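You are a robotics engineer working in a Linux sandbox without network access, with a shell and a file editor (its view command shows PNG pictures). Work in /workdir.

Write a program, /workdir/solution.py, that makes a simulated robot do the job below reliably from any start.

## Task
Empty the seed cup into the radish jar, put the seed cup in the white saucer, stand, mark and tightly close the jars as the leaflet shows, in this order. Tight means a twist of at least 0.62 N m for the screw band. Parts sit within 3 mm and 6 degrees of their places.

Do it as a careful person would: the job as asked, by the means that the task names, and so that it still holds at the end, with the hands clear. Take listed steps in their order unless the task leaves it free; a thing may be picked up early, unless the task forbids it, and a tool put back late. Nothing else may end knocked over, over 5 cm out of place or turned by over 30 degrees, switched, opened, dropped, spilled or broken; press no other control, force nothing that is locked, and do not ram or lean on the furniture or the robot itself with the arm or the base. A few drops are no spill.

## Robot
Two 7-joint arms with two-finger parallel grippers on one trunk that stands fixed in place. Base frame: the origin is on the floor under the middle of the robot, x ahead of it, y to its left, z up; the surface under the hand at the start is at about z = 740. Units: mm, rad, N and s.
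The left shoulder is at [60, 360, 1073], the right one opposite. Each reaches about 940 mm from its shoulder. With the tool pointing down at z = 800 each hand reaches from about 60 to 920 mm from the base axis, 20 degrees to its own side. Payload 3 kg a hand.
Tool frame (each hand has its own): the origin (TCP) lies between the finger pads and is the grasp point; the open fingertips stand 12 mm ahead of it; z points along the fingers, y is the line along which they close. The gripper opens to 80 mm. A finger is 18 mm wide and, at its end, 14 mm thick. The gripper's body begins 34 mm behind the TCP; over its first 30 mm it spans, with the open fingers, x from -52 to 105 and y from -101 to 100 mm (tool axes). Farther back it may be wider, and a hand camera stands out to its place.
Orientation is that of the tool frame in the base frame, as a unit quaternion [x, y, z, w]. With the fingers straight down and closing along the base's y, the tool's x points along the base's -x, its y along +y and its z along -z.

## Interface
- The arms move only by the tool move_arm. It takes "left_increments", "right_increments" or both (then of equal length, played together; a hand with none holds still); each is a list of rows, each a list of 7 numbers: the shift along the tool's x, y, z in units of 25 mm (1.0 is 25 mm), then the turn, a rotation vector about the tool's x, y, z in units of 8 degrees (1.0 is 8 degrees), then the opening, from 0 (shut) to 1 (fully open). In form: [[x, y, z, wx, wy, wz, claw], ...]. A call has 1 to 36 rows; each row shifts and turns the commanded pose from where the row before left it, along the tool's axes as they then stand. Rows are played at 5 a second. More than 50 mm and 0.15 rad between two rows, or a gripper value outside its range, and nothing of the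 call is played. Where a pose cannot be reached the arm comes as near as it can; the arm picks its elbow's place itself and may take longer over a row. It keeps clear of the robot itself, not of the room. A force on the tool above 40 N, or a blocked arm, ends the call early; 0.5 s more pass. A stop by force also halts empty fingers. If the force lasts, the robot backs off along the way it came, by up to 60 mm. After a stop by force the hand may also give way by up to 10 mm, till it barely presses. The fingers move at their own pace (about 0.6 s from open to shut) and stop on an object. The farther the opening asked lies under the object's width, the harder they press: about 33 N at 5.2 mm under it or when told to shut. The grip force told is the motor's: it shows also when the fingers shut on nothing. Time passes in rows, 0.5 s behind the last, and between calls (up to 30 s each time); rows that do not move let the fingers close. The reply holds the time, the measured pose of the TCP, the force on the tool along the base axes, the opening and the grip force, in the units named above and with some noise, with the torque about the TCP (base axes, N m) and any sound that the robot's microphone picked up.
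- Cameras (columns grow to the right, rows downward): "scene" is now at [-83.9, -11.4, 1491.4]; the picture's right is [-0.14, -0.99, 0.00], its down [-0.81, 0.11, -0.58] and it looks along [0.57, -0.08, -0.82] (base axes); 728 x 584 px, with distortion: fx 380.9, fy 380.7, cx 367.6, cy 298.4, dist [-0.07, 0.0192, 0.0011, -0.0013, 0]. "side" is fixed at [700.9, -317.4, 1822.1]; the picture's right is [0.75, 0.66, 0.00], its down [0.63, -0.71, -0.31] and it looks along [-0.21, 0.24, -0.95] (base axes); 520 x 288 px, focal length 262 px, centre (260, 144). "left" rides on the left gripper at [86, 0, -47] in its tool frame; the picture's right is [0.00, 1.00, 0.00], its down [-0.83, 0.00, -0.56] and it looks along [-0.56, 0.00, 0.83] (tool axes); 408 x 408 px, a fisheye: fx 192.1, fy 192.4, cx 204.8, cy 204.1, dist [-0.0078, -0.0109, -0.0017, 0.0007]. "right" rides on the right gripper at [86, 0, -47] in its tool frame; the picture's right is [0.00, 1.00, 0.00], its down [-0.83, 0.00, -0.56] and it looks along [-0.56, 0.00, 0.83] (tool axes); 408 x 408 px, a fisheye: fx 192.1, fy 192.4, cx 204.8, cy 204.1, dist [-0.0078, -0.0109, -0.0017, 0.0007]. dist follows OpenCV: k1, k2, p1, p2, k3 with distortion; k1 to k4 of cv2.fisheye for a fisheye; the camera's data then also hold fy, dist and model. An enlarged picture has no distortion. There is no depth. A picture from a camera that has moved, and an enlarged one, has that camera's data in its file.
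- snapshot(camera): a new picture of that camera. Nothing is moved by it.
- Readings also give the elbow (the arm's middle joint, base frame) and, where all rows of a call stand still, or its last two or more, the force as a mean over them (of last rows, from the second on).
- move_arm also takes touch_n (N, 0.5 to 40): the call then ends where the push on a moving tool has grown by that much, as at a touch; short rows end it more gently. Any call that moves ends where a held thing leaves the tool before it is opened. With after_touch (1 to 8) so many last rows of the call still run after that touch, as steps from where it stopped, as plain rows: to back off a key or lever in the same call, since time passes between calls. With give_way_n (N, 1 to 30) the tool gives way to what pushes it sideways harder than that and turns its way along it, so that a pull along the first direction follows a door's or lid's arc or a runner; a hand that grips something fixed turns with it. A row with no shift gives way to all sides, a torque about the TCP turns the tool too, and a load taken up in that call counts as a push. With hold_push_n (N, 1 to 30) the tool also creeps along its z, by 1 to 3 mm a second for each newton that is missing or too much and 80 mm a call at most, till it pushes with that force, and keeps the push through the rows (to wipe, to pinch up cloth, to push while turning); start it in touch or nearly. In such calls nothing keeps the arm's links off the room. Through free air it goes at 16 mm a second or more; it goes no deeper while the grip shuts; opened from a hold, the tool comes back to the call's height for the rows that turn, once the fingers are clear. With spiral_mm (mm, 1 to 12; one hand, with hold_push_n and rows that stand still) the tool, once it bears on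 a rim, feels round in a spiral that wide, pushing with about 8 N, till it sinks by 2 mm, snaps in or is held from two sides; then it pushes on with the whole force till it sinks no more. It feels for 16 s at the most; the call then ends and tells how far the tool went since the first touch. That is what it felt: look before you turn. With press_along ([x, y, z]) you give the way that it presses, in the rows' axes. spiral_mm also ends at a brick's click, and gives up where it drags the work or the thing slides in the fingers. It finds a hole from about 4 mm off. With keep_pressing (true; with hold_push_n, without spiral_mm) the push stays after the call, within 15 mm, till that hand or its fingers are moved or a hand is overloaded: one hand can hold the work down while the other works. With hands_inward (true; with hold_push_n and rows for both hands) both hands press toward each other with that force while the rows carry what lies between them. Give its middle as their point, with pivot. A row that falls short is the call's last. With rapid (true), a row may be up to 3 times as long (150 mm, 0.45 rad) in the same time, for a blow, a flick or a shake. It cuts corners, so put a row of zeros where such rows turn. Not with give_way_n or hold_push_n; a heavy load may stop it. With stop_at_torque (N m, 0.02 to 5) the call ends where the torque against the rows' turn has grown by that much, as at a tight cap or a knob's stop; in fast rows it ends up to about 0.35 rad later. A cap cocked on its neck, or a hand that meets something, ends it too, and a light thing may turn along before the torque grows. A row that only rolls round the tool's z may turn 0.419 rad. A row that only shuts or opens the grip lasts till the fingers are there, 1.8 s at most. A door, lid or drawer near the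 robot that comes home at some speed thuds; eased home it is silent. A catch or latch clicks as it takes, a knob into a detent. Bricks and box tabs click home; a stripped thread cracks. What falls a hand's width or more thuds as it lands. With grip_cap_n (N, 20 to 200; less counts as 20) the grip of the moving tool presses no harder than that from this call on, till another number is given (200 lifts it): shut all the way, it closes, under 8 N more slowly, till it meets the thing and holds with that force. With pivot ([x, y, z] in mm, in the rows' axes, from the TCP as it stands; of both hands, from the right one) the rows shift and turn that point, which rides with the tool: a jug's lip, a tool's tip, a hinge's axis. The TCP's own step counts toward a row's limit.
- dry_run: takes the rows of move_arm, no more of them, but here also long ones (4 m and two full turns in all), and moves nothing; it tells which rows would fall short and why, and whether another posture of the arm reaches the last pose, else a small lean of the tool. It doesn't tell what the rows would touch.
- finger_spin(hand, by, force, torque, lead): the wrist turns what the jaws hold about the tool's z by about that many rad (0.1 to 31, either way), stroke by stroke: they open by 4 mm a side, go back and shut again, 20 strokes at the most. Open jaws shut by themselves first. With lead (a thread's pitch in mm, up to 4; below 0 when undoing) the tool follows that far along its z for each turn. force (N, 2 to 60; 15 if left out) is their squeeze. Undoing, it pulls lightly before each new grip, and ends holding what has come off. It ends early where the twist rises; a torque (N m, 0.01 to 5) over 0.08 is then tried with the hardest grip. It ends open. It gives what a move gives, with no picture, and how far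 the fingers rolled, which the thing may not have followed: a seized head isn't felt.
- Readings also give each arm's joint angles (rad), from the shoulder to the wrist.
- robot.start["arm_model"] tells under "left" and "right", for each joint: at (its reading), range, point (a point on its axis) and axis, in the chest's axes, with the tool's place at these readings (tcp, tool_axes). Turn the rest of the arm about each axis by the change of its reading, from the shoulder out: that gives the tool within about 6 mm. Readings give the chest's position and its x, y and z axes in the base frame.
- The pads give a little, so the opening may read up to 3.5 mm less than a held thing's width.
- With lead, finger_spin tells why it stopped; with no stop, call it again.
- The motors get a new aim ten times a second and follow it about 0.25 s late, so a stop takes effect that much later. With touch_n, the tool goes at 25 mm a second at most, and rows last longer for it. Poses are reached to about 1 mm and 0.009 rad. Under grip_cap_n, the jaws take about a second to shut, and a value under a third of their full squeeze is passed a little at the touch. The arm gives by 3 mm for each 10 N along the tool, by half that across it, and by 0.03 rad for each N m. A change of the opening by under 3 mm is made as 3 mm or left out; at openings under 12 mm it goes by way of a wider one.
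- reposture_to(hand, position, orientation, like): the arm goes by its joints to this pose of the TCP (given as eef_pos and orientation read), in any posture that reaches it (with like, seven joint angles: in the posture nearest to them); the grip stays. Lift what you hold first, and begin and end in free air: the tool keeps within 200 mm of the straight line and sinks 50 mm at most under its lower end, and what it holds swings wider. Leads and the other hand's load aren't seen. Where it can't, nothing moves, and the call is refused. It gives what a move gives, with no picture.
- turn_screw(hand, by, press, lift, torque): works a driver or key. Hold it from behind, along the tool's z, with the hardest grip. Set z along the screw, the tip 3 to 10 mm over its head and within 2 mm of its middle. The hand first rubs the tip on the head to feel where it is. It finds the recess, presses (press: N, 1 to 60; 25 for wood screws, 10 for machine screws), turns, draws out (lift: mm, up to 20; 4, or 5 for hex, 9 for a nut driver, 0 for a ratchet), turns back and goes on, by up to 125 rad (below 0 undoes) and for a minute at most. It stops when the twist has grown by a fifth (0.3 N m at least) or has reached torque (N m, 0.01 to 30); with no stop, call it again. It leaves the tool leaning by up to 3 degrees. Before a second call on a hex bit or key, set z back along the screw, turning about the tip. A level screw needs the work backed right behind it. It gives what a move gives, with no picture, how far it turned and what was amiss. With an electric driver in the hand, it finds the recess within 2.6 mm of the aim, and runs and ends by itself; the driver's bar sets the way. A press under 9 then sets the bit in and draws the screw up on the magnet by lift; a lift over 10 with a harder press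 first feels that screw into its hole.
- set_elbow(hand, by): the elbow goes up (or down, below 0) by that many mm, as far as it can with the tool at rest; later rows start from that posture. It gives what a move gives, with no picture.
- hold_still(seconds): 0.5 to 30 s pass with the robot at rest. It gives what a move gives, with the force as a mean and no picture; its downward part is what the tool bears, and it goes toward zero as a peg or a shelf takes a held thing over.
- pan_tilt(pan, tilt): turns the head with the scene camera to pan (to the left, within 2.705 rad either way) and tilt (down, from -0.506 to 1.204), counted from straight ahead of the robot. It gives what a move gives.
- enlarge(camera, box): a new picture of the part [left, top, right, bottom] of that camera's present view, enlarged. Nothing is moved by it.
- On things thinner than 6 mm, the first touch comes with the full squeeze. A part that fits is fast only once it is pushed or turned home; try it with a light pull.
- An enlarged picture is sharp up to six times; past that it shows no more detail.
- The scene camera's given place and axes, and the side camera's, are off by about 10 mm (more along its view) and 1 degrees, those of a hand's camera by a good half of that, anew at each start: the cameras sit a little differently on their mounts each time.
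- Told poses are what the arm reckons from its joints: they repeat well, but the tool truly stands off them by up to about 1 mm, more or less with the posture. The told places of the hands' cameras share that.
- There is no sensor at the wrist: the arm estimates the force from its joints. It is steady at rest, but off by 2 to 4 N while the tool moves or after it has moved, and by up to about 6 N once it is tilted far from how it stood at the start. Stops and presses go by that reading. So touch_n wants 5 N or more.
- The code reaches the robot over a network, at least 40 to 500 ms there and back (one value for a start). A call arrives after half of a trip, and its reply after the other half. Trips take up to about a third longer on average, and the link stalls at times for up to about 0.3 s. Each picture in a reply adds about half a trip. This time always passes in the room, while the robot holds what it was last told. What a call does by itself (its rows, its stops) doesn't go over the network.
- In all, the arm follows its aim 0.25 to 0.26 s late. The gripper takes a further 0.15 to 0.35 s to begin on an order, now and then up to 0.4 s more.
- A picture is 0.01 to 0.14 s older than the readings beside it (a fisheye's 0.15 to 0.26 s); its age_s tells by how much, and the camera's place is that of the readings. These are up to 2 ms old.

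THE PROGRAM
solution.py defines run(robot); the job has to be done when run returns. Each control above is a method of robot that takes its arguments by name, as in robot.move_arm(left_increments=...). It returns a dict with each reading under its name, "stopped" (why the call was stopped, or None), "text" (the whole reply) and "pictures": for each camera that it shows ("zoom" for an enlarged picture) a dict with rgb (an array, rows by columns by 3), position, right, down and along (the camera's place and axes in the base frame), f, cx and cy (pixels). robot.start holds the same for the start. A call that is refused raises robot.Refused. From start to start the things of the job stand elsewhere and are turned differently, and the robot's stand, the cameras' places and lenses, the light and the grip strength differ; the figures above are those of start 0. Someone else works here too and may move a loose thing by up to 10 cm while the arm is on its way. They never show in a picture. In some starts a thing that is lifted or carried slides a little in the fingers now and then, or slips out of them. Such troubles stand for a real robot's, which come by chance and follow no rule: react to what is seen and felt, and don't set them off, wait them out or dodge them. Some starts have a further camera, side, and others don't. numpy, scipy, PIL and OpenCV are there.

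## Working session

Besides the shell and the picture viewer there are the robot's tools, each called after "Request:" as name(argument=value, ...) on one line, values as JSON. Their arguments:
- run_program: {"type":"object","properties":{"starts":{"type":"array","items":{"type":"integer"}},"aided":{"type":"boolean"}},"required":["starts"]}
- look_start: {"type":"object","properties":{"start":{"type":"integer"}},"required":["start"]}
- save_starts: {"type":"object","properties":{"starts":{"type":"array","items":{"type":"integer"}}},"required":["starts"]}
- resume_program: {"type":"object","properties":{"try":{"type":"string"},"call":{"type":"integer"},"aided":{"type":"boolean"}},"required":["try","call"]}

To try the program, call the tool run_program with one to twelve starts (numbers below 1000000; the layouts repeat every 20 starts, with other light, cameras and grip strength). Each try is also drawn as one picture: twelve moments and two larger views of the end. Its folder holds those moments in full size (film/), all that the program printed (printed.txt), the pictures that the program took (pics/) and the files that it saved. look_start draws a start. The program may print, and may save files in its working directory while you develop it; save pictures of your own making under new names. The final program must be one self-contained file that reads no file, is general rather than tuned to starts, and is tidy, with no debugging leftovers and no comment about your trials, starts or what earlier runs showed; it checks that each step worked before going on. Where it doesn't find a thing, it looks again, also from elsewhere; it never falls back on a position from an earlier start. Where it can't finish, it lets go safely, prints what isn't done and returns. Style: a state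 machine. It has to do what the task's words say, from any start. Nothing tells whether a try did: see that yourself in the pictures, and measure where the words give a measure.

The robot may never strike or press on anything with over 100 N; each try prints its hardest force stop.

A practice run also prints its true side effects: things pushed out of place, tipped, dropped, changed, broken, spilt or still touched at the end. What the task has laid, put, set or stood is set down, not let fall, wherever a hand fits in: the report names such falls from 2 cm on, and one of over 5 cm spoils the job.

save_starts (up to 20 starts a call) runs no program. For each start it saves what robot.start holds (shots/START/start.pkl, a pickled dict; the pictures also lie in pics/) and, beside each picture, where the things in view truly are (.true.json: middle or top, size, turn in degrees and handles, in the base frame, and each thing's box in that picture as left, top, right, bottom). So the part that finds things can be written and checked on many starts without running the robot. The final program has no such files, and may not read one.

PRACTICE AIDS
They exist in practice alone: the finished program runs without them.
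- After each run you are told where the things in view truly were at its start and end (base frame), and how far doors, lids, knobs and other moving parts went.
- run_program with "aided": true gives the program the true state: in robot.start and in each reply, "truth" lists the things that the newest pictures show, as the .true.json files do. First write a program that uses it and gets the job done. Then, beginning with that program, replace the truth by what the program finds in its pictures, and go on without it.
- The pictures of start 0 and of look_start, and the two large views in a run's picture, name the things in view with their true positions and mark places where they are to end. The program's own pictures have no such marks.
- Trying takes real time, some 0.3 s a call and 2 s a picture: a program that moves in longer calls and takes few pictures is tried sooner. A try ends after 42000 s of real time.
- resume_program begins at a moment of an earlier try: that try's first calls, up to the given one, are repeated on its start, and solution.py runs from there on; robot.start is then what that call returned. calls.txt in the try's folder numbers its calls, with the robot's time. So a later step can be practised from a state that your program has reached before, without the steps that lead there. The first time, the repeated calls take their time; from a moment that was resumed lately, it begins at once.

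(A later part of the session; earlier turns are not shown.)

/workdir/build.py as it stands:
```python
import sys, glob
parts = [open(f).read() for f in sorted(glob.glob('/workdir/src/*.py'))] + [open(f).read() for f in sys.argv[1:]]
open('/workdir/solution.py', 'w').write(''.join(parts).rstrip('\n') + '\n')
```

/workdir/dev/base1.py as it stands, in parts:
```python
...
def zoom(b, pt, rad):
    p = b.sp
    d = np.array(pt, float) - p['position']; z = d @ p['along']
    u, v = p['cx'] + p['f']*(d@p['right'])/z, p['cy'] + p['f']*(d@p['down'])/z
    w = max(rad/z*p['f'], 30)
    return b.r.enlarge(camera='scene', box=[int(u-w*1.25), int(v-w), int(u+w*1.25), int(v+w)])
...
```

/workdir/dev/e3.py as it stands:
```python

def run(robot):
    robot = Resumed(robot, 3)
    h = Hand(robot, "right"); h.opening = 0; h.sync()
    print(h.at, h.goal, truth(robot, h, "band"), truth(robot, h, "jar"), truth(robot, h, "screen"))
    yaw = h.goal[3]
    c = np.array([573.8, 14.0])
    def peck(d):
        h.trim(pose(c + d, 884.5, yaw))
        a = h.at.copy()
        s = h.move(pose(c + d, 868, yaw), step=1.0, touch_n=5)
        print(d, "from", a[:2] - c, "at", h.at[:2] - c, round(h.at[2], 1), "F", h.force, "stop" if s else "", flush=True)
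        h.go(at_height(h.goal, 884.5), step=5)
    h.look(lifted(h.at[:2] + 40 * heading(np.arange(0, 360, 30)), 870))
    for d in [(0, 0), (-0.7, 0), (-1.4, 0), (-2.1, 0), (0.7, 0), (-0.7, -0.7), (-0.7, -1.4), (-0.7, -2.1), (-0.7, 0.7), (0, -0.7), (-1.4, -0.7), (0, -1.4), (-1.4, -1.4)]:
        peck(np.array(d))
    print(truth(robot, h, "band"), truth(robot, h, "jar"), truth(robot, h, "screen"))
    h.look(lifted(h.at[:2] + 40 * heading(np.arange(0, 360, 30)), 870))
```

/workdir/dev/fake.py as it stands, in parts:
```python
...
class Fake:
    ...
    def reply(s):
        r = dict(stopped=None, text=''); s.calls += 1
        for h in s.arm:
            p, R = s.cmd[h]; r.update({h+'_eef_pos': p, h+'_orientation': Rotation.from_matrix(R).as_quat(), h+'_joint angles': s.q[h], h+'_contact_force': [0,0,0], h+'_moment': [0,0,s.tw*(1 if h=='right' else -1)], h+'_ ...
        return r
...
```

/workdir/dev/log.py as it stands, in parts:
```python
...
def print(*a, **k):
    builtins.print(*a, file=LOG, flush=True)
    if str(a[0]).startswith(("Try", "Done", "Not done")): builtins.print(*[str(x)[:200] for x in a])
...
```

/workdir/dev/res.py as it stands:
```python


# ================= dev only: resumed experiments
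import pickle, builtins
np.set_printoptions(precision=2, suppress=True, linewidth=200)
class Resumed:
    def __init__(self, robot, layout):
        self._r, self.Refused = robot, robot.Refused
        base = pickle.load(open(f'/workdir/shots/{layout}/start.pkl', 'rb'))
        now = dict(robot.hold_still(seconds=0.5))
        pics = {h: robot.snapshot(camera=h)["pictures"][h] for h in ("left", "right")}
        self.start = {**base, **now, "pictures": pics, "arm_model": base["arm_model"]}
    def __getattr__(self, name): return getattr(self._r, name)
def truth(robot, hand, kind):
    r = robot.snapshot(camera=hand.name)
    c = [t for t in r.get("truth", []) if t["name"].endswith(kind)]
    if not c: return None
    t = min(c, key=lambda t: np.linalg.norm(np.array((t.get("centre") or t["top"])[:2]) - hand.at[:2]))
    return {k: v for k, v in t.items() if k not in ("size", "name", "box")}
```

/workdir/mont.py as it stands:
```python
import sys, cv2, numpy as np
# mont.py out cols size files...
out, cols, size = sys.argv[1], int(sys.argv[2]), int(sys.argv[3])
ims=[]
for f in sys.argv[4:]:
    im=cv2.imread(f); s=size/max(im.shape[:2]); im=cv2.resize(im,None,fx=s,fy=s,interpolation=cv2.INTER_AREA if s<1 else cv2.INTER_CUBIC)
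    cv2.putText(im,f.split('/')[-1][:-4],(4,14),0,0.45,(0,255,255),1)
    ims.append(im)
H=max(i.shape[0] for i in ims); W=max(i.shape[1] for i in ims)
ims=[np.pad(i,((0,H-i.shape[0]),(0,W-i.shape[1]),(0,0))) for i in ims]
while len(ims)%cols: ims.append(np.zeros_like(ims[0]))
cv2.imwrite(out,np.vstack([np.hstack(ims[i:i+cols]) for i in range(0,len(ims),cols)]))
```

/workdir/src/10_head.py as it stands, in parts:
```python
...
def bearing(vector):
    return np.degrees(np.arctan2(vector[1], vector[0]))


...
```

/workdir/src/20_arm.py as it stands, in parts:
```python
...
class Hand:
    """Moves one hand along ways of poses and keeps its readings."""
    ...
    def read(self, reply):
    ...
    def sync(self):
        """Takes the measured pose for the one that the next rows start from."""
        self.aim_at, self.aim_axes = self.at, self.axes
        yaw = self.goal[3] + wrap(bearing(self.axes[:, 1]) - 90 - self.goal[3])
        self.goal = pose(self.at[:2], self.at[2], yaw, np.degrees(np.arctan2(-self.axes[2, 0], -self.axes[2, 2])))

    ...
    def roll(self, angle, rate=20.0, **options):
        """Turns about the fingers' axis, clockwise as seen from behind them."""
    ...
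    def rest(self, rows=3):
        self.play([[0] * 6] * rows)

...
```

Request:
resume_program(try="015_start43", call=260, aided=true)

```text
start 43: the program ran to its end; ended at 534 s after 72 calls; force stops 1, the hardest at 40 N; side effects: seed band is still touched; picture: runs/016_start43/film.png
truly, at the start (base frame, mm): seed cup middle [545.0, 194.0, 763.0], turned -65.0 degrees; radish jar middle [686.0, 295.0, 798.0], turned -87.0 degrees; cup saucer top [543.0, 342.0, 750.0], turned -87.0 degrees; wooden jar stand middle [572.0, 4.0, 757.0], turned -179.0 degrees; radish marker middle [695.0, -370.0, 770.0], turned -87.0 degrees; sprouting screen middle [486.0, -214.0, 752.0], turned -87.0 degrees; mung jar middle [649.0, 390.0, 798.0], turned 158.0 degrees; mung marker middle [686.0, -211.0, 770.0], turned -87.0 degrees; sprouting screen middle [491.0, -302.0, 752.0], turned -87.0 degrees; lentil jar middle [638.0, 204.0, 798.0], turned 21.0 degrees; lentil marker middle [691.0, -291.0, 770.0], turned -87.0 degrees; sprouting screen middle [496.0, -390.0, 752.0], turned -87.0 degrees; screw band middle [626.0, -218.0, 756.0], turned -165.0 degrees; screw band middle [586.0, -297.0, 756.0], turned 93.0 degrees; screw band middle [650.0, -382.0, 756.0], turned 10.0 degrees; jar board middle [616.0, 291.0, 745.0], turned -87.0 degrees
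truly, at the end (base frame, mm): seed cup middle [543.0, 343.0, 767.0], turned -65.0 degrees; radish jar middle [514.0, 73.0, 804.0], turned -84.0 degrees; cup saucer top [543.0, 342.0, 750.0], turned -87.0 degrees; wooden jar stand middle [565.0, 2.0, 757.0], turned -45.0 degrees; radish marker middle [695.0, -370.0, 770.0], turned -87.0 degrees; sprouting screen middle [514.0, 75.0, 857.0], turned -71.0 degrees; mung jar middle [574.0, 12.0, 819.0], turned 111.0 degrees; mung marker middle [686.0, -211.0, 770.0], turned -87.0 degrees; sprouting screen middle [636.0, -48.0, 857.0], turned -132.0 degrees; lentil jar middle [636.0, -49.0, 804.0], turned 25.0 degrees; lentil marker middle [691.0, -291.0, 770.0], turned -87.0 degrees; sprouting screen middle [573.0, 13.0, 872.0], turned -65.0 degrees; screw band middle [573.0, 12.0, 877.0], turned -166.0 degrees; screw band middle [512.0, 75.0, 864.0], turned 78.0 degrees; screw band middle [650.0, -382.0, 756.0], turned 10.0 degrees; jar board middle [616.0, 291.0, 745.0], turned -87.0 degrees
[574.1  14.2 888.1] [574.1   14.2  888.1   -0.11   0.  ] {'centre': [575.0, 14.0, 880.0], 'yaw': -165.0, 'tilt': 0, 'foot_top_z': [870.0, 891.0]} {'centre': [574.0, 12.0, 804.0], 'yaw': 113.0, 'tilt': 0, 'foot_top_z': [752.0, 857.0]} {'centre': [575.0, 12.0, 857.0], 'yaw': -57.0, 'tilt': 0, 'foot_top_z': [851.0, 864.0]}
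[0 0] from [ 0.  -0.3] at [ 0.1 -0.1] 881.9 F [-0.3 -0.4  0.6] stop
[-0.7  0. ] from [-0.7 -0.2] at [-0.3  0. ] 881.8 F [-0.4  1.3 -0.8] stop
[-1.4  0. ] from [-1.2 -0.2] at [-1.1  0.5] 881.7 F [-1.2 -0.1 -0.2] stop
[-2.1  0. ] from [-2.3  0.3] at [-2.2  0.4] 882.0 F [-1.5  0.6  0.3] stop
[0.7 0. ] from [ 0.2 -0.1] at [0.6 0.2] 882.0 F [-1.   1.  -1.1] stop
[-0.7 -0.7] from [-0.6 -0.7] at [-0.9 -1.2] 869.5 F [-0.4  0.1  0.4] stop
[-0.7 -1.4] from [-0.7 -1.2] at [-0.6 -1.6] 869.8 F [-0.2 -0.9 -0.1] stop
[-0.7 -2.1] from [-0.9 -1.8] at [-0.4 -1.4] 869.4 F [-1.3 -0.6  3.2] 
[-0.7  0.7] from [-1.5  0.3] at [-1.3  0.4] 883.0 F [-0.3 -2.8 -2.9] stop
[ 0.  -0.7] from [-0.3 -0.3] at [ 0.6 -0.4] 881.6 F [-0.5  0.7  0.6] stop
[-1.4 -0.7] from [-1.3 -0.5] at [-1.1 -0.7] 881.5 F [0.  0.6 0.5] stop
[ 0.  -1.4] from [-0.3 -1.4] at [-0.2 -1.4] 869.9 F [-0.2 -0.3 -0.2] stop
[-1.4 -1.4] from [-1.6 -0.8] at [-1.1 -0.9] 869.9 F [-0.5 -0.2 -0.9] stop
{'centre': [573.0, 12.0, 877.0], 'yaw': -166.0, 'tilt': 0, 'foot_top_z': [866.0, 887.0]} {'centre': [574.0, 12.0, 819.0], 'yaw': 111.0, 'tilt': 0, 'foot_top_z': [766.0, 872.0]} {'centre': [573.0, 13.0, 872.0], 'yaw': -65.0, 'tilt': 0, 'foot_top_z': [865.0, 879.0]}
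```

```bash
cd /workdir && ls runs/016_start43/pics | tr '\n' ' '; python3 -c "
from PIL import Image; import glob
for f in glob.glob('runs/016_start43/pics/*zoom.png'): print(f, Image.open(f).size)"
```

```text
302_left.json 302_left.png 303_right.json 303_right.png 304_right.json 304_right.png 305_right.json 305_right.png 306_right.json 306_right.png 307_zoom.json 307_zoom.png 373_right.json 373_right.png 374_right.json 374_right.png 375_right.json 375_right.png 376_zoom.json 376_zoom.png runs/016_start43/pics/307_zoom.png (408, 408)
runs/016_start43/pics/376_zoom.png (408, 408)
```

```bash
cd /workdir && python3 mont.py pics/m.png 3 600 runs/016_start43/pics/304_right.png runs/016_start43/pics/307_zoom.png runs/016_start43/pics/376_zoom.png
```

```text
(no output)
```

View /workdir/pics/m.png

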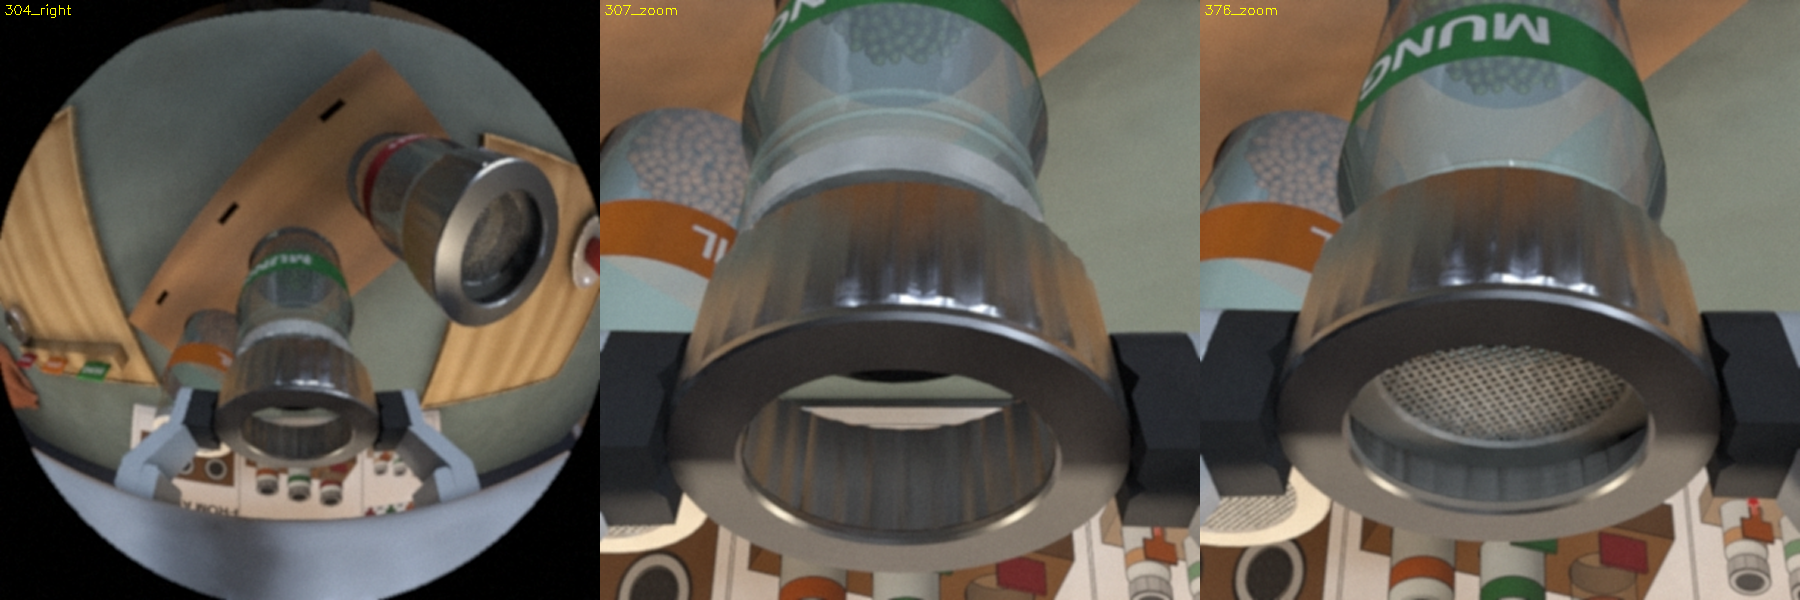

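```bash
cd /workdir && for s in 40 41 44; do echo == $s; grep -A60 "tighten the radish jar" runs/015_start$s/log.txt | cut -c1-130 | awk '/^twist/{printf "%s %s %s|", $2,$3,$4; next}{print ""; print}' | grep -v '^$' | cut -c1-260 | head -24; done; sed -n 462,482p runs/015_start44/calls.txt
```

```text
== 40
[429 686s] tighten the radish jar
[432 692s]   measure band [699.7  85.5] moved [0.6 1.2] dz 3.0 err [-0.3 -0.5]
band top 869.0341659324364
[441 704s]    took band [105.   0.] true-tcp [-0.3  0.5 -3.6] tilt 1 yaw -139.0 [863.0, 885.0] gap 55.6
[0. 0.] [-0.2|[0. 0.] [|[0.1 0. ]|[0.1 0. ]|[ 0.1 -0.1]|[ 0.2 -0.1]|[ 0.2 -0.1]|[ 0.1 -0.1]|[ 0.1 -0.1]|[ 0.1 -0.|[ 0.1 -0.|[ 0.1 -0.|
[485 766s]    seated [699.9  85.6 862. ] goal 858.0 Fz 4.6 true-tcp [ 0.1  0.4 -3. ] tilt 1 yaw -139.0 [848.0, 869.0] gap 55.6
[487 770s] tighten the mung jar
[490 772s]   measure band [698.2  -2.7] moved [-0.5  0.5] dz -0.3 err [-0.8 -0.7]
band top 865.6789483794089
[499 783s]    took band [105.   0.] true-tcp [ 0.1  0.4 -6.4] tilt 0 yaw 98.0 [860.0, 881.0] gap 55.1
[0.5 0.3] [-1.2|[0.8 0.7] [-1.6|[1. 1.] [-3.2|
   [526] stopped: stopped in row 2 (right hand): it sank and bears again, or is held from two sides; the commanded pose is now the
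   [526] spiral from [[667.9, 399.1, 1099.7], [698.3, -1.9, 880.0]] hest position: [0.0, -0.0, 1072.9] chest axes: [[1.0, 0.0, 0.0
[527 827s]    seated [700.2  -2.4 862.4] goal 862.4 Fz -0.1 true-tcp [-0.2  0.4 -6.4] tilt 1 yaw 98.0 [845.0, 867.0] gap 55.1
[529 830s] tighten the lentil jar
[532 833s]   measure band [697.  -87.7] moved [ 0.1 -0. ] dz -0.0 err [-1.  -0.7]
band top 865.9690854532523
[541 844s]    took band [105.   0.] true-tcp [ 0.4  0.5 -6. ] tilt 1 yaw -147.0 [860.0, 881.0] gap 55.3
[0.5 0.5] [-2.4|[0.5 0.6] [-1.1|[0.6 0.6] [-1.1|[0.6 0.6] [-1.4|[0.5 0.5] [-0.7|[0.4 0.4] [|[0.4 0.4] [|[0.5 0.5] [|[0.8 0.8] [-1.8|[0.8 0.7] [-1.2|[0.7 0.6] [-0.3|[0.5 0.5] [|
[586 908s]    seated [697.9 -87.4 861.8] goal 861.8 Fz 1.5 true-tcp [ 0.1 -0.6 -5.8] tilt 0 yaw -122.0 [845.0, 866.0] gap 55.4
[588 911s] take the hands away
Done.
[592 919s] end
== 41
[448 693s] tighten the radish jar
[453 706s]   measure band [532.2   7. ] moved [-0.7  1.3] dz -0.3 err [ 0.2 -0. ]
band top 865.6541424117731
[462 717s]    took band [120.   0.] true-tcp [-0.1  0.3 -6.4] tilt 1 yaw 108.0 [860.0, 882.0] gap 54.8
[0.3 0.4] [|[0.5 0.5] [|[0.7 0.7] [0.9|[0.8 0.8] [|[1. 0.9] [1.2|
[493 761s]    seated [532.4   6.7 862.4] goal 862.4 Fz 2.3 true-tcp [-0.4  0.3 -6.4] tilt 1 yaw 110.0 [845.0, 867.0] gap 54.6
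[495 764s] tighten the mung jar
[498 766s]   measure band [615.1 -16.9] moved [-1.6  0.4] dz -0.7 err [0.1 0.1]
band top 865.3124151997866
[507 777s]    took band [120.   0.] true-tcp [-0.2  1.  -6.2] tilt 0 yaw -46.0 [861.0, 882.0] gap 54.9
[0.5 0.4] [|[0.7 0.7] [0.7|[0.5 0.6] [-0.9|[0.7 0.7] [-0.5|[0.7 0.7] [-1.|[0.6 0.7] [-0.5|[0.6 0.5] [-0.5|[0.5 0.5] [-0.4|[0.5 0.4] [-1.|[0.2 0.2] [-2.|[0.3 0.2] [-0.4|[0.8 0.9] [-0.1|
[550 836s]    seated [614.7 -17.2 862.2] goal 862.2 Fz 2.4 true-tcp [ 0.3  0.2 -6.2] tilt 0 yaw -26.0 [845.0, 866.0] gap 54.6
[552 838s] tighten the lentil jar
[555 841s]   measure band [698.1 -37.2] moved [-0.1  2.3] dz -0.1 err [ 0.1 -0.2]
band top 865.874786380961
[564 851s]    took band [120.   0.] true-tcp [-0.1  0.4 -6.6] tilt 0 yaw 136.0 [860.0, 881.0] gap 55.0
[0.5 0.6] [-1.1|[0.7 0.7] [|[0.5 0.5] [|[0.5 0.5] [-1.4|[0.3 0.3] [-1.4|[0.3 0.2] [-1.1|[0.2 0.1] [-0.9|[0.2 0.2] [-0.8|[0.6 0.4] [|[0.8 0.6] [-0.4|[0.6 0.6] [-1.6|[0.5 0.6] [-1.4|
[609 912s]    seated [698.  -37.7 862.3] goal 862.3 Fz 1.0 true-tcp [ 0.   0.7 -6.3] tilt 0 yaw 161.0 [845.0, 866.0] gap 55.4
[611 914s] take the hands away
Done.
[614 921s] end
== 44
[449 699s] tighten the radish jar
[454 712s]   measure band [639.1 133.4] moved [ 1.  -0.1] dz -0.2 err [0.1 0.4]
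band top 865.7766959062182
[463 724s]    took band [105.   0.] true-tcp [ 0.4 -1.  -7.1] tilt 0 yaw 10.0 [860.0, 881.0] gap 55.1
[0.3 0.4] [-2.2|[0.5 0.6] [-2.2|[0.4 0.5] [|[0.5 0.4] [|[0.6 0.5] [-1.|[0.7 0.6] [|[0.6 0.4] [-0.5|[0.5 0.3] [-1.2|[0.4 0.2] [-0.4|[0.3 0.2] [-2.3|[ 0. -0.2]|[0.8 0.6] [-0.4|
[508 785s]    seated [640.1 133.1 862.9] goal 862.9 Fz 0.3 true-tcp [-0.1 -1.1 -6.9] tilt 0 yaw 26.0 [845.0, 866.0] gap 54.5
[510 787s] tighten the mung jar
[513 790s]   measure band [639.5  48.1] moved [-0.9  0.7] dz -0.3 err [-0.5  1.1]
band top 865.6986063756466
[521 799s]    took band [105.   0.] true-tcp [ 0.6 -1.5 -6.3] tilt 0 yaw 102.0 [860.0, 881.0] gap 55.4
[0.5 0.5] [-2.6|[0.5 0.5] [-1.7|[0.5 0.4] [-3.1|[0.4 0.2] [-1.9|[0.3 0.1] [-2.3|[0.3 0.2] [-1.5|[0.7 0.5] [-1.1|[0.8 0.7] [-0.8|[0.9 0.7] [-0.4|[0.6 0.5] [-2.6|[0.6 0.6] [-1.|[0.6 0.5] [-0.4|
[566 860s]    seated [639.8  48.3 862.6] goal 862.6 Fz 0.4 true-tcp [ 0.2 -2.3 -6.6] tilt 0 yaw 124.0 [845.0, 866.0] gap 55.4
[568 862s] tighten the lentil jar
[574 867s]   measure band [643.4 -43.4] moved [ 4.8 -4.7] dz 3.8 err [ 1.4 -1.4]
band top 869.7548751078891
[583 878s]    took band [105.   0.] true-tcp [-0.4  1.1  3.1] tilt 20 yaw -109.0 [857.0, 903.0] gap 56.3
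Trying to tighten the lentil jar: the fingers are not on the jar
[602 907s] tighten the lentil jar
[605 915s]   measure band [640.9 -42.9] moved [-2.5  0.5] dz 6.9 err [ 13.9 -86.9]
band top 872.9472003398116
   [606] heard: thud, thud
Trying to tighten the lentil jar: the right fingers are 48 mm apart, not on the band
[618 932s] tighten the lentil jar
[621 939s]   measure band [639.9 -43.2] moved [-1.  -0.3] dz 6.3 err [ -0.1 -89.2]
462 723.9 s move_arm
463 724.0 s snapshot
464 726.9 s move_arm
465 727.7 s move_arm
466 728.6 s move_arm
467 729.4 s move_arm
468 733.0 s move_arm
469 734.3 s move_arm
470 735.1 s move_arm
471 736.1 s move_arm
472 738.3 s move_arm
473 740.1 s move_arm
474 741.3 s move_arm
475 742.5 s move_arm
476 743.6 s move_arm
477 744.8 s move_arm
478 745.8 s move_arm
479 747.1 s move_arm
480 748.1 s move_arm
481 749.3 s move_arm
482 750.4 s move_arm
```

```bash
cd /workdir && cat > dev/e3.py <<'EOF'

def run(robot):
    robot = Resumed(robot, 4)
    top, hold = Hand(robot, "right"), Hand(robot, "left")
    for h in (top, hold): h.opening = 0; h.sync()
    top.rest(); hold.read(top.reply)
    m0, m1 = top.moment[2], hold.moment[2]
    print("grip", top.reply["right_finger_force"], top.reply["left_finger_force"], top.gap, hold.gap, top.moment, hold.moment)
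    def yaws():
        r = robot.snapshot(camera="left")
        return [(t["name"][-4:], t["yaw"]) for t in r["truth"] if np.linalg.norm(np.array((t.get("centre") or t["top"])[:2]) - top.at[:2]) < 20 and (t.get("centre") or t["top"])[2] > 950]
    def step(a, rate, rest=2):
        top.roll(a, rate=rate); s = (top.moment[2] - m0, m1 - top.reply["left_moment"][2])
        if rest: top.rest(rest)
        hold.read(top.reply)
        return f"{bearing(top.axes[:, 1]) - 90:.0f}:{top.moment[2] - m0:.1f}/{m1 - hold.moment[2]:.1f}/{top.gap:.1f}/{top.reply['right_finger_force']:.0f}"
    print(yaws())
    for k in range(6):
        print(" ".join(step(1.5, 1.5, 0) for _ in range(6)), yaws(), flush=True)
    print("quick", step(23, 23), yaws())
    print("quick", step(46, 23), yaws())
    print("undo")
    for k in range(5):
        print(" ".join(step(-1.5, 1.5, 0) for _ in range(6)), yaws(), flush=True)
EOF
python3 build.py dev/res.py dev/e3.py
```

```text
(no output)
```

Request:
resume_program(try="015_start44", call=475, aided=true)

```text
start 44: the program ran to its end; ended at 808 s after 88 calls; force stops 0; side effects: radish jar is still touched; seed band is still touched; picture: runs/017_start44/film.png
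truly, at the start (base frame, mm): seed cup middle [639.0, 268.0, 763.0], turned 134.0 degrees; radish jar middle [741.0, 322.0, 798.0], turned 65.0 degrees; cup saucer top [575.0, 400.0, 750.0], turned -90.0 degrees; wooden jar stand middle [620.0, 46.0, 757.0], turned 153.0 degrees; radish marker middle [731.0, -349.0, 770.0], turned -94.0 degrees; sprouting screen middle [544.0, -166.0, 752.0], turned -94.0 degrees; mung jar middle [755.0, 447.0, 798.0], turned -153.0 degrees; mung marker middle [743.0, -189.0, 770.0], turned -94.0 degrees; sprouting screen middle [538.0, -254.0, 752.0], turned -94.0 degrees; lentil jar middle [552.0, 286.0, 798.0], turned 27.0 degrees; lentil marker middle [737.0, -269.0, 770.0], turned -94.0 degrees; sprouting screen middle [513.0, -337.0, 752.0], turned 176.0 degrees; screw band middle [683.0, -162.0, 756.0], turned -154.0 degrees; screw band middle [644.0, -251.0, 756.0], turned -3.0 degrees; screw band middle [626.0, -349.0, 756.0], turned 86.0 degrees
truly, at the end (base frame, mm): seed cup middle [575.0, 401.0, 767.0], turned -75.0 degrees; radish jar middle [621.0, -1.0, 1026.0], turned 79.0 degrees; cup saucer top [575.0, 400.0, 750.0], turned -90.0 degrees; wooden jar stand middle [626.0, 46.0, 757.0], turned -90.0 degrees; radish marker middle [584.0, 132.0, 776.0], turned -91.0 degrees; sprouting screen middle [621.0, 0.0, 1079.0], turned -92.0 degrees; mung jar middle [640.0, 47.0, 804.0], turned -59.0 degrees; mung marker middle [584.0, 46.0, 776.0], turned -90.0 degrees; sprouting screen middle [640.0, 47.0, 857.0], turned 2.0 degrees; lentil jar middle [639.0, -39.0, 804.0], turned -99.0 degrees; lentil marker middle [584.0, -40.0, 776.0], turned -90.0 degrees; sprouting screen middle [640.0, -40.0, 857.0], turned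 76.0 degrees; screw band middle [642.0, -42.0, 864.0], turned -109.0 degrees; screw band middle [621.0, -1.0, 1078.0], turned 35.0 degrees; screw band middle [640.0, 47.0, 856.0], turned 102.0 degrees; leaflet middle [935.0, 33.0, 873.0], turned -92.0 degrees
grip 35.3 35.0 55.1 57.1 [ 0.19 -0.03 -0.05] [0.19 0.28 0.06]
[(' jar', 87.0), ('reen', -83.0), ('band', 9.0)]
-256:0.5/0.3/55.1/35 -258:0.5/0.4/55.1/35 -259:0.7/0.5/55.1/35 -261:0.7/0.5/55.1/35 -263:0.5/0.3/55.1/35 -264:0.5/0.4/55.1/35 [(' jar', 82.0), ('reen', -88.0), ('band', 1.0)]
-266:0.7/0.3/55.1/35 -267:0.8/0.5/55.1/35 -268:0.8/0.6/55.4/35 90:0.6/0.6/55.4/35 89:0.7/0.5/55.4/35 87:0.6/0.5/55.4/35 [(' jar', 80.0), ('reen', -91.0), ('band', -3.0)]
85:0.6/0.4/55.4/35 84:0.5/0.3/55.4/35 82:0.5/0.3/55.1/35 81:0.3/0.1/55.1/35 79:0.4/0.0/54.8/34 77:0.2/0.1/54.5/34 [(' jar', 80.0), ('reen', -90.0), ('band', -2.0)]
77:0.6/0.4/54.5/33 75:0.9/0.6/54.5/33 74:0.9/0.7/54.8/33 72:1.0/0.9/54.5/34 70:0.9/0.9/54.8/34 69:0.8/0.8/55.1/34 [(' jar', 78.0), ('reen', -93.0), ('band', -6.0)]
67:0.9/0.7/55.1/34 66:0.6/0.7/55.4/35 64:0.7/0.7/55.4/35 63:0.5/0.5/55.4/35 61:0.7/0.5/55.4/36 59:0.7/0.4/55.4/35 [(' jar', 78.0), ('reen', -93.0), ('band', -6.0)]
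58:0.5/0.3/55.4/36 56:0.4/0.3/55.1/35 54:0.3/0.1/55.1/34 53:0.3/0.0/54.8/34 51:0.4/0.1/54.5/33 51:0.8/0.5/54.5/33 [(' jar', 78.0), ('reen', -93.0), ('band', -6.0)]
quick 27:0.5/0.2/54.5/34 [(' jar', 79.0), ('reen', -93.0), ('band', -6.0)]
quick -19:0.5/0.2/54.8/30 [(' jar', 78.0), ('reen', -93.0), ('band', -6.0)]
undo
-18:0.3/-0.2/54.8/30 -17:-0.2/-0.6/54.8/31 -16:-0.5/-0.7/54.8/30 -15:-0.7/-1.0/54.8/30 -14:-0.8/-1.1/54.8/30 -11:-0.4/-0.6/54.5/30 [(' jar', 80.0), ('reen', -91.0), ('band', -1.0)]
-10:-0.1/-0.4/54.5/30 -8:0.1/-0.2/54.5/30 -6:0.1/-0.1/54.5/30 -5:-0.1/-0.0/54.8/30 -3:0.2/-0.0/54.8/30 -2:-0.1/-0.1/54.8/30 [(' jar', 79.0), ('reen', -92.0), ('band', 9.0)]
-0:0.0/-0.2/54.8/30 1:-0.0/-0.2/54.8/30 3:0.1/-0.2/54.8/30 4:0.1/-0.2/54.8/30 6:0.1/-0.1/54.8/30 7:-0.0/-0.1/54.8/30 [(' jar', 79.0), ('reen', -92.0), ('band', 18.0)]
9:0.1/-0.1/54.8/30 10:0.1/-0.2/54.8/31 12:0.0/-0.1/54.8/30 13:0.3/-0.2/54.8/30 15:0.1/-0.2/54.8/30 16:0.1/-0.1/54.8/30 [(' jar', 79.0), ('reen', -92.0), ('band', 27.0)]
18:0.0/-0.1/54.8/30 19:0.1/-0.0/54.8/30 21:0.2/-0.1/54.8/30 22:0.2/-0.2/54.8/30 24:0.1/-0.2/54.8/30 25:0.2/-0.2/54.8/30 [(' jar', 79.0), ('reen', -92.0), ('band', 35.0)]
```

```bash
cd /workdir
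for s in 40 41 43 44; do grep -E "measure (jar|cup)|took cup|put the seed|seated" runs/015_start$s/log.txt | head -6 | cut -c1-110; ls runs/015_start$s/pics/*.png | head -16 | xargs -n1 basename | tr '\n' ' '; echo; done
```

```text
[23 39s]   measure jar [664.2 206.1] moved [-3.5  4.1] dz -2.3 err [-0.8  0.1]
[26 42s]   measure cup [576.1 204.3] moved [ 4.6 -0.1] dz -0.4 err [-0.9 -0.7]
[36 61s]    took cup [120. -50.] true-tcp [-0.1 -0.8 -7.4] tilt 0 yaw -164.0 [761.0, 795.0] gap 38.8
[44 97s] put the seed cup in the saucer
[50 105s]    seated [621.9 369.  774.6] goal 774.6 Fz 3.1 true-tcp [ 0.1  0.  -7.6] tilt 0 yaw -74.0 [750.0, 7
[81 150s]    seated [699.2  42.8 767.8] goal 767.8 Fz -1.6 true-tcp [-14.2 -42.8 -10.8] tilt 0 yaw -90.0 [740.
000_left.png 000_right.png 000_scene.png 000_side.png 007_scene.png 008_zoom.png 009_zoom.png 013_zoom.png 016_zoom.png 020_zoom.png 023_zoom.png 027_zoom.png 030_zoom.png 043_left.png 054_zoom.png 063_left.png 
[21 35s]   measure jar [676.1 238.1] moved [-4.1  1.2] dz -2.3 err [1.1 0.1]
[24 38s]   measure cup [542.1 193.1] moved [ 3.7 -0.3] dz -0.1 err [1.1 0.1]
[34 57s]    took cup [120. -50.] true-tcp [ 0.2  0.4 -6.2] tilt 0 yaw 171.0 [761.0, 795.0] gap 38.5
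[42 93s] put the seed cup in the saucer
[48 101s]    seated [560.5 321.6 773.3] goal 773.3 Fz 0.0 true-tcp [-0.5 -0.6 -6.3] tilt 0 yaw -84.0 [750.0, 7
[81 149s]    seated [572.4  -5.1 767.1] goal 767.1 Fz -3.0 true-tcp [ 37.6 -24.9 -10.1] tilt 0 yaw -15.0 [740.
000_left.png 000_right.png 000_scene.png 000_side.png 005_scene.png 006_zoom.png 007_zoom.png 011_zoom.png 014_zoom.png 018_zoom.png 021_zoom.png 025_zoom.png 028_zoom.png 041_left.png 052_zoom.png 061_left.png 
[22 40s]   measure jar [685.1 295.6] moved [-7.5 -2.9] dz -2.5 err [-0.9  0.6]
[25 44s]   measure cup [544.4 194.3] moved [0.8 1. ] dz -0.4 err [-0.6  0.3]
[34 59s]    took cup [-120.  -50.] true-tcp [-0.5  0.1 -7.8] tilt 0 yaw -65.0 [761.0, 795.0] gap 38.6
[41 88s] put the seed cup in the saucer
[47 96s]    seated [542.7 342.7 774.6] goal 774.6 Fz 1.6 true-tcp [ 0.3  0.3 -7.6] tilt 0 yaw -65.0 [750.0, 78
[79 159s]    seated [544.5  40.5 767.2] goal 767.2 Fz -1.8 true-tcp [ 20.5 -40.5 -10.2] tilt 0 yaw -45.0 [740.
000_left.png 000_right.png 000_scene.png 000_side.png 006_scene.png 007_zoom.png 008_zoom.png 012_zoom.png 015_zoom.png 020_zoom.png 023_zoom.png 027_zoom.png 031_zoom.png 042_left.png 051_zoom.png 060_left.png 
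[22 38s]   measure jar [740.6 322.4] moved [-1.3  0.5] dz 1.2 err [-0.4  0.4]
[37 57s]    seated [700.3 360.4 846.6] goal 846.6 Fz 0.7 true-tcp [ -0.3   0.6 -47.6] tilt 0 yaw 63.0 [746.0, 
[42 62s]   measure jar [699.4 361. ] moved [-0.6  1. ] dz 1.5 err [-0.6 -0. ]
[45 65s]   measure cup [638.5 268.3] moved [ 1.4 -1.8] dz 0.4 err [-0.5  0.3]
[54 79s]    took cup [-60. -50.] true-tcp [ 0.1  0.  -6.8] tilt 0 yaw 134.0 [761.0, 795.0] gap 39.4
[61 106s] put the seed cup in the saucer
000_left.png 000_right.png 000_scene.png 000_side.png 006_scene.png 007_zoom.png 008_zoom.png 012_zoom.png 015_zoom.png 019_zoom.png 022_zoom.png 026_zoom.png 037_left.png 044_left.png 050_zoom.png 054_zoom.png 
```

```bash
cd /workdir && R=runs/015_start; python3 mont.py pics/m.png 6 300 ${R}40/pics/027_zoom.png ${R}40/pics/030_zoom.png ${R}40/pics/043_left.png ${R}40/pics/054_zoom.png ${R}40/pics/063_left.png ${R}41/pics/028_zoom.png ${R}41/pics/052_zoom.png ${R}41/pics/061_left.png ${R}43/pics/031_zoom.png ${R}43/pics/051_zoom.png ${R}43/pics/060_left.png ${R}44/pics/054_zoom.png
```

```text
(no output)
```

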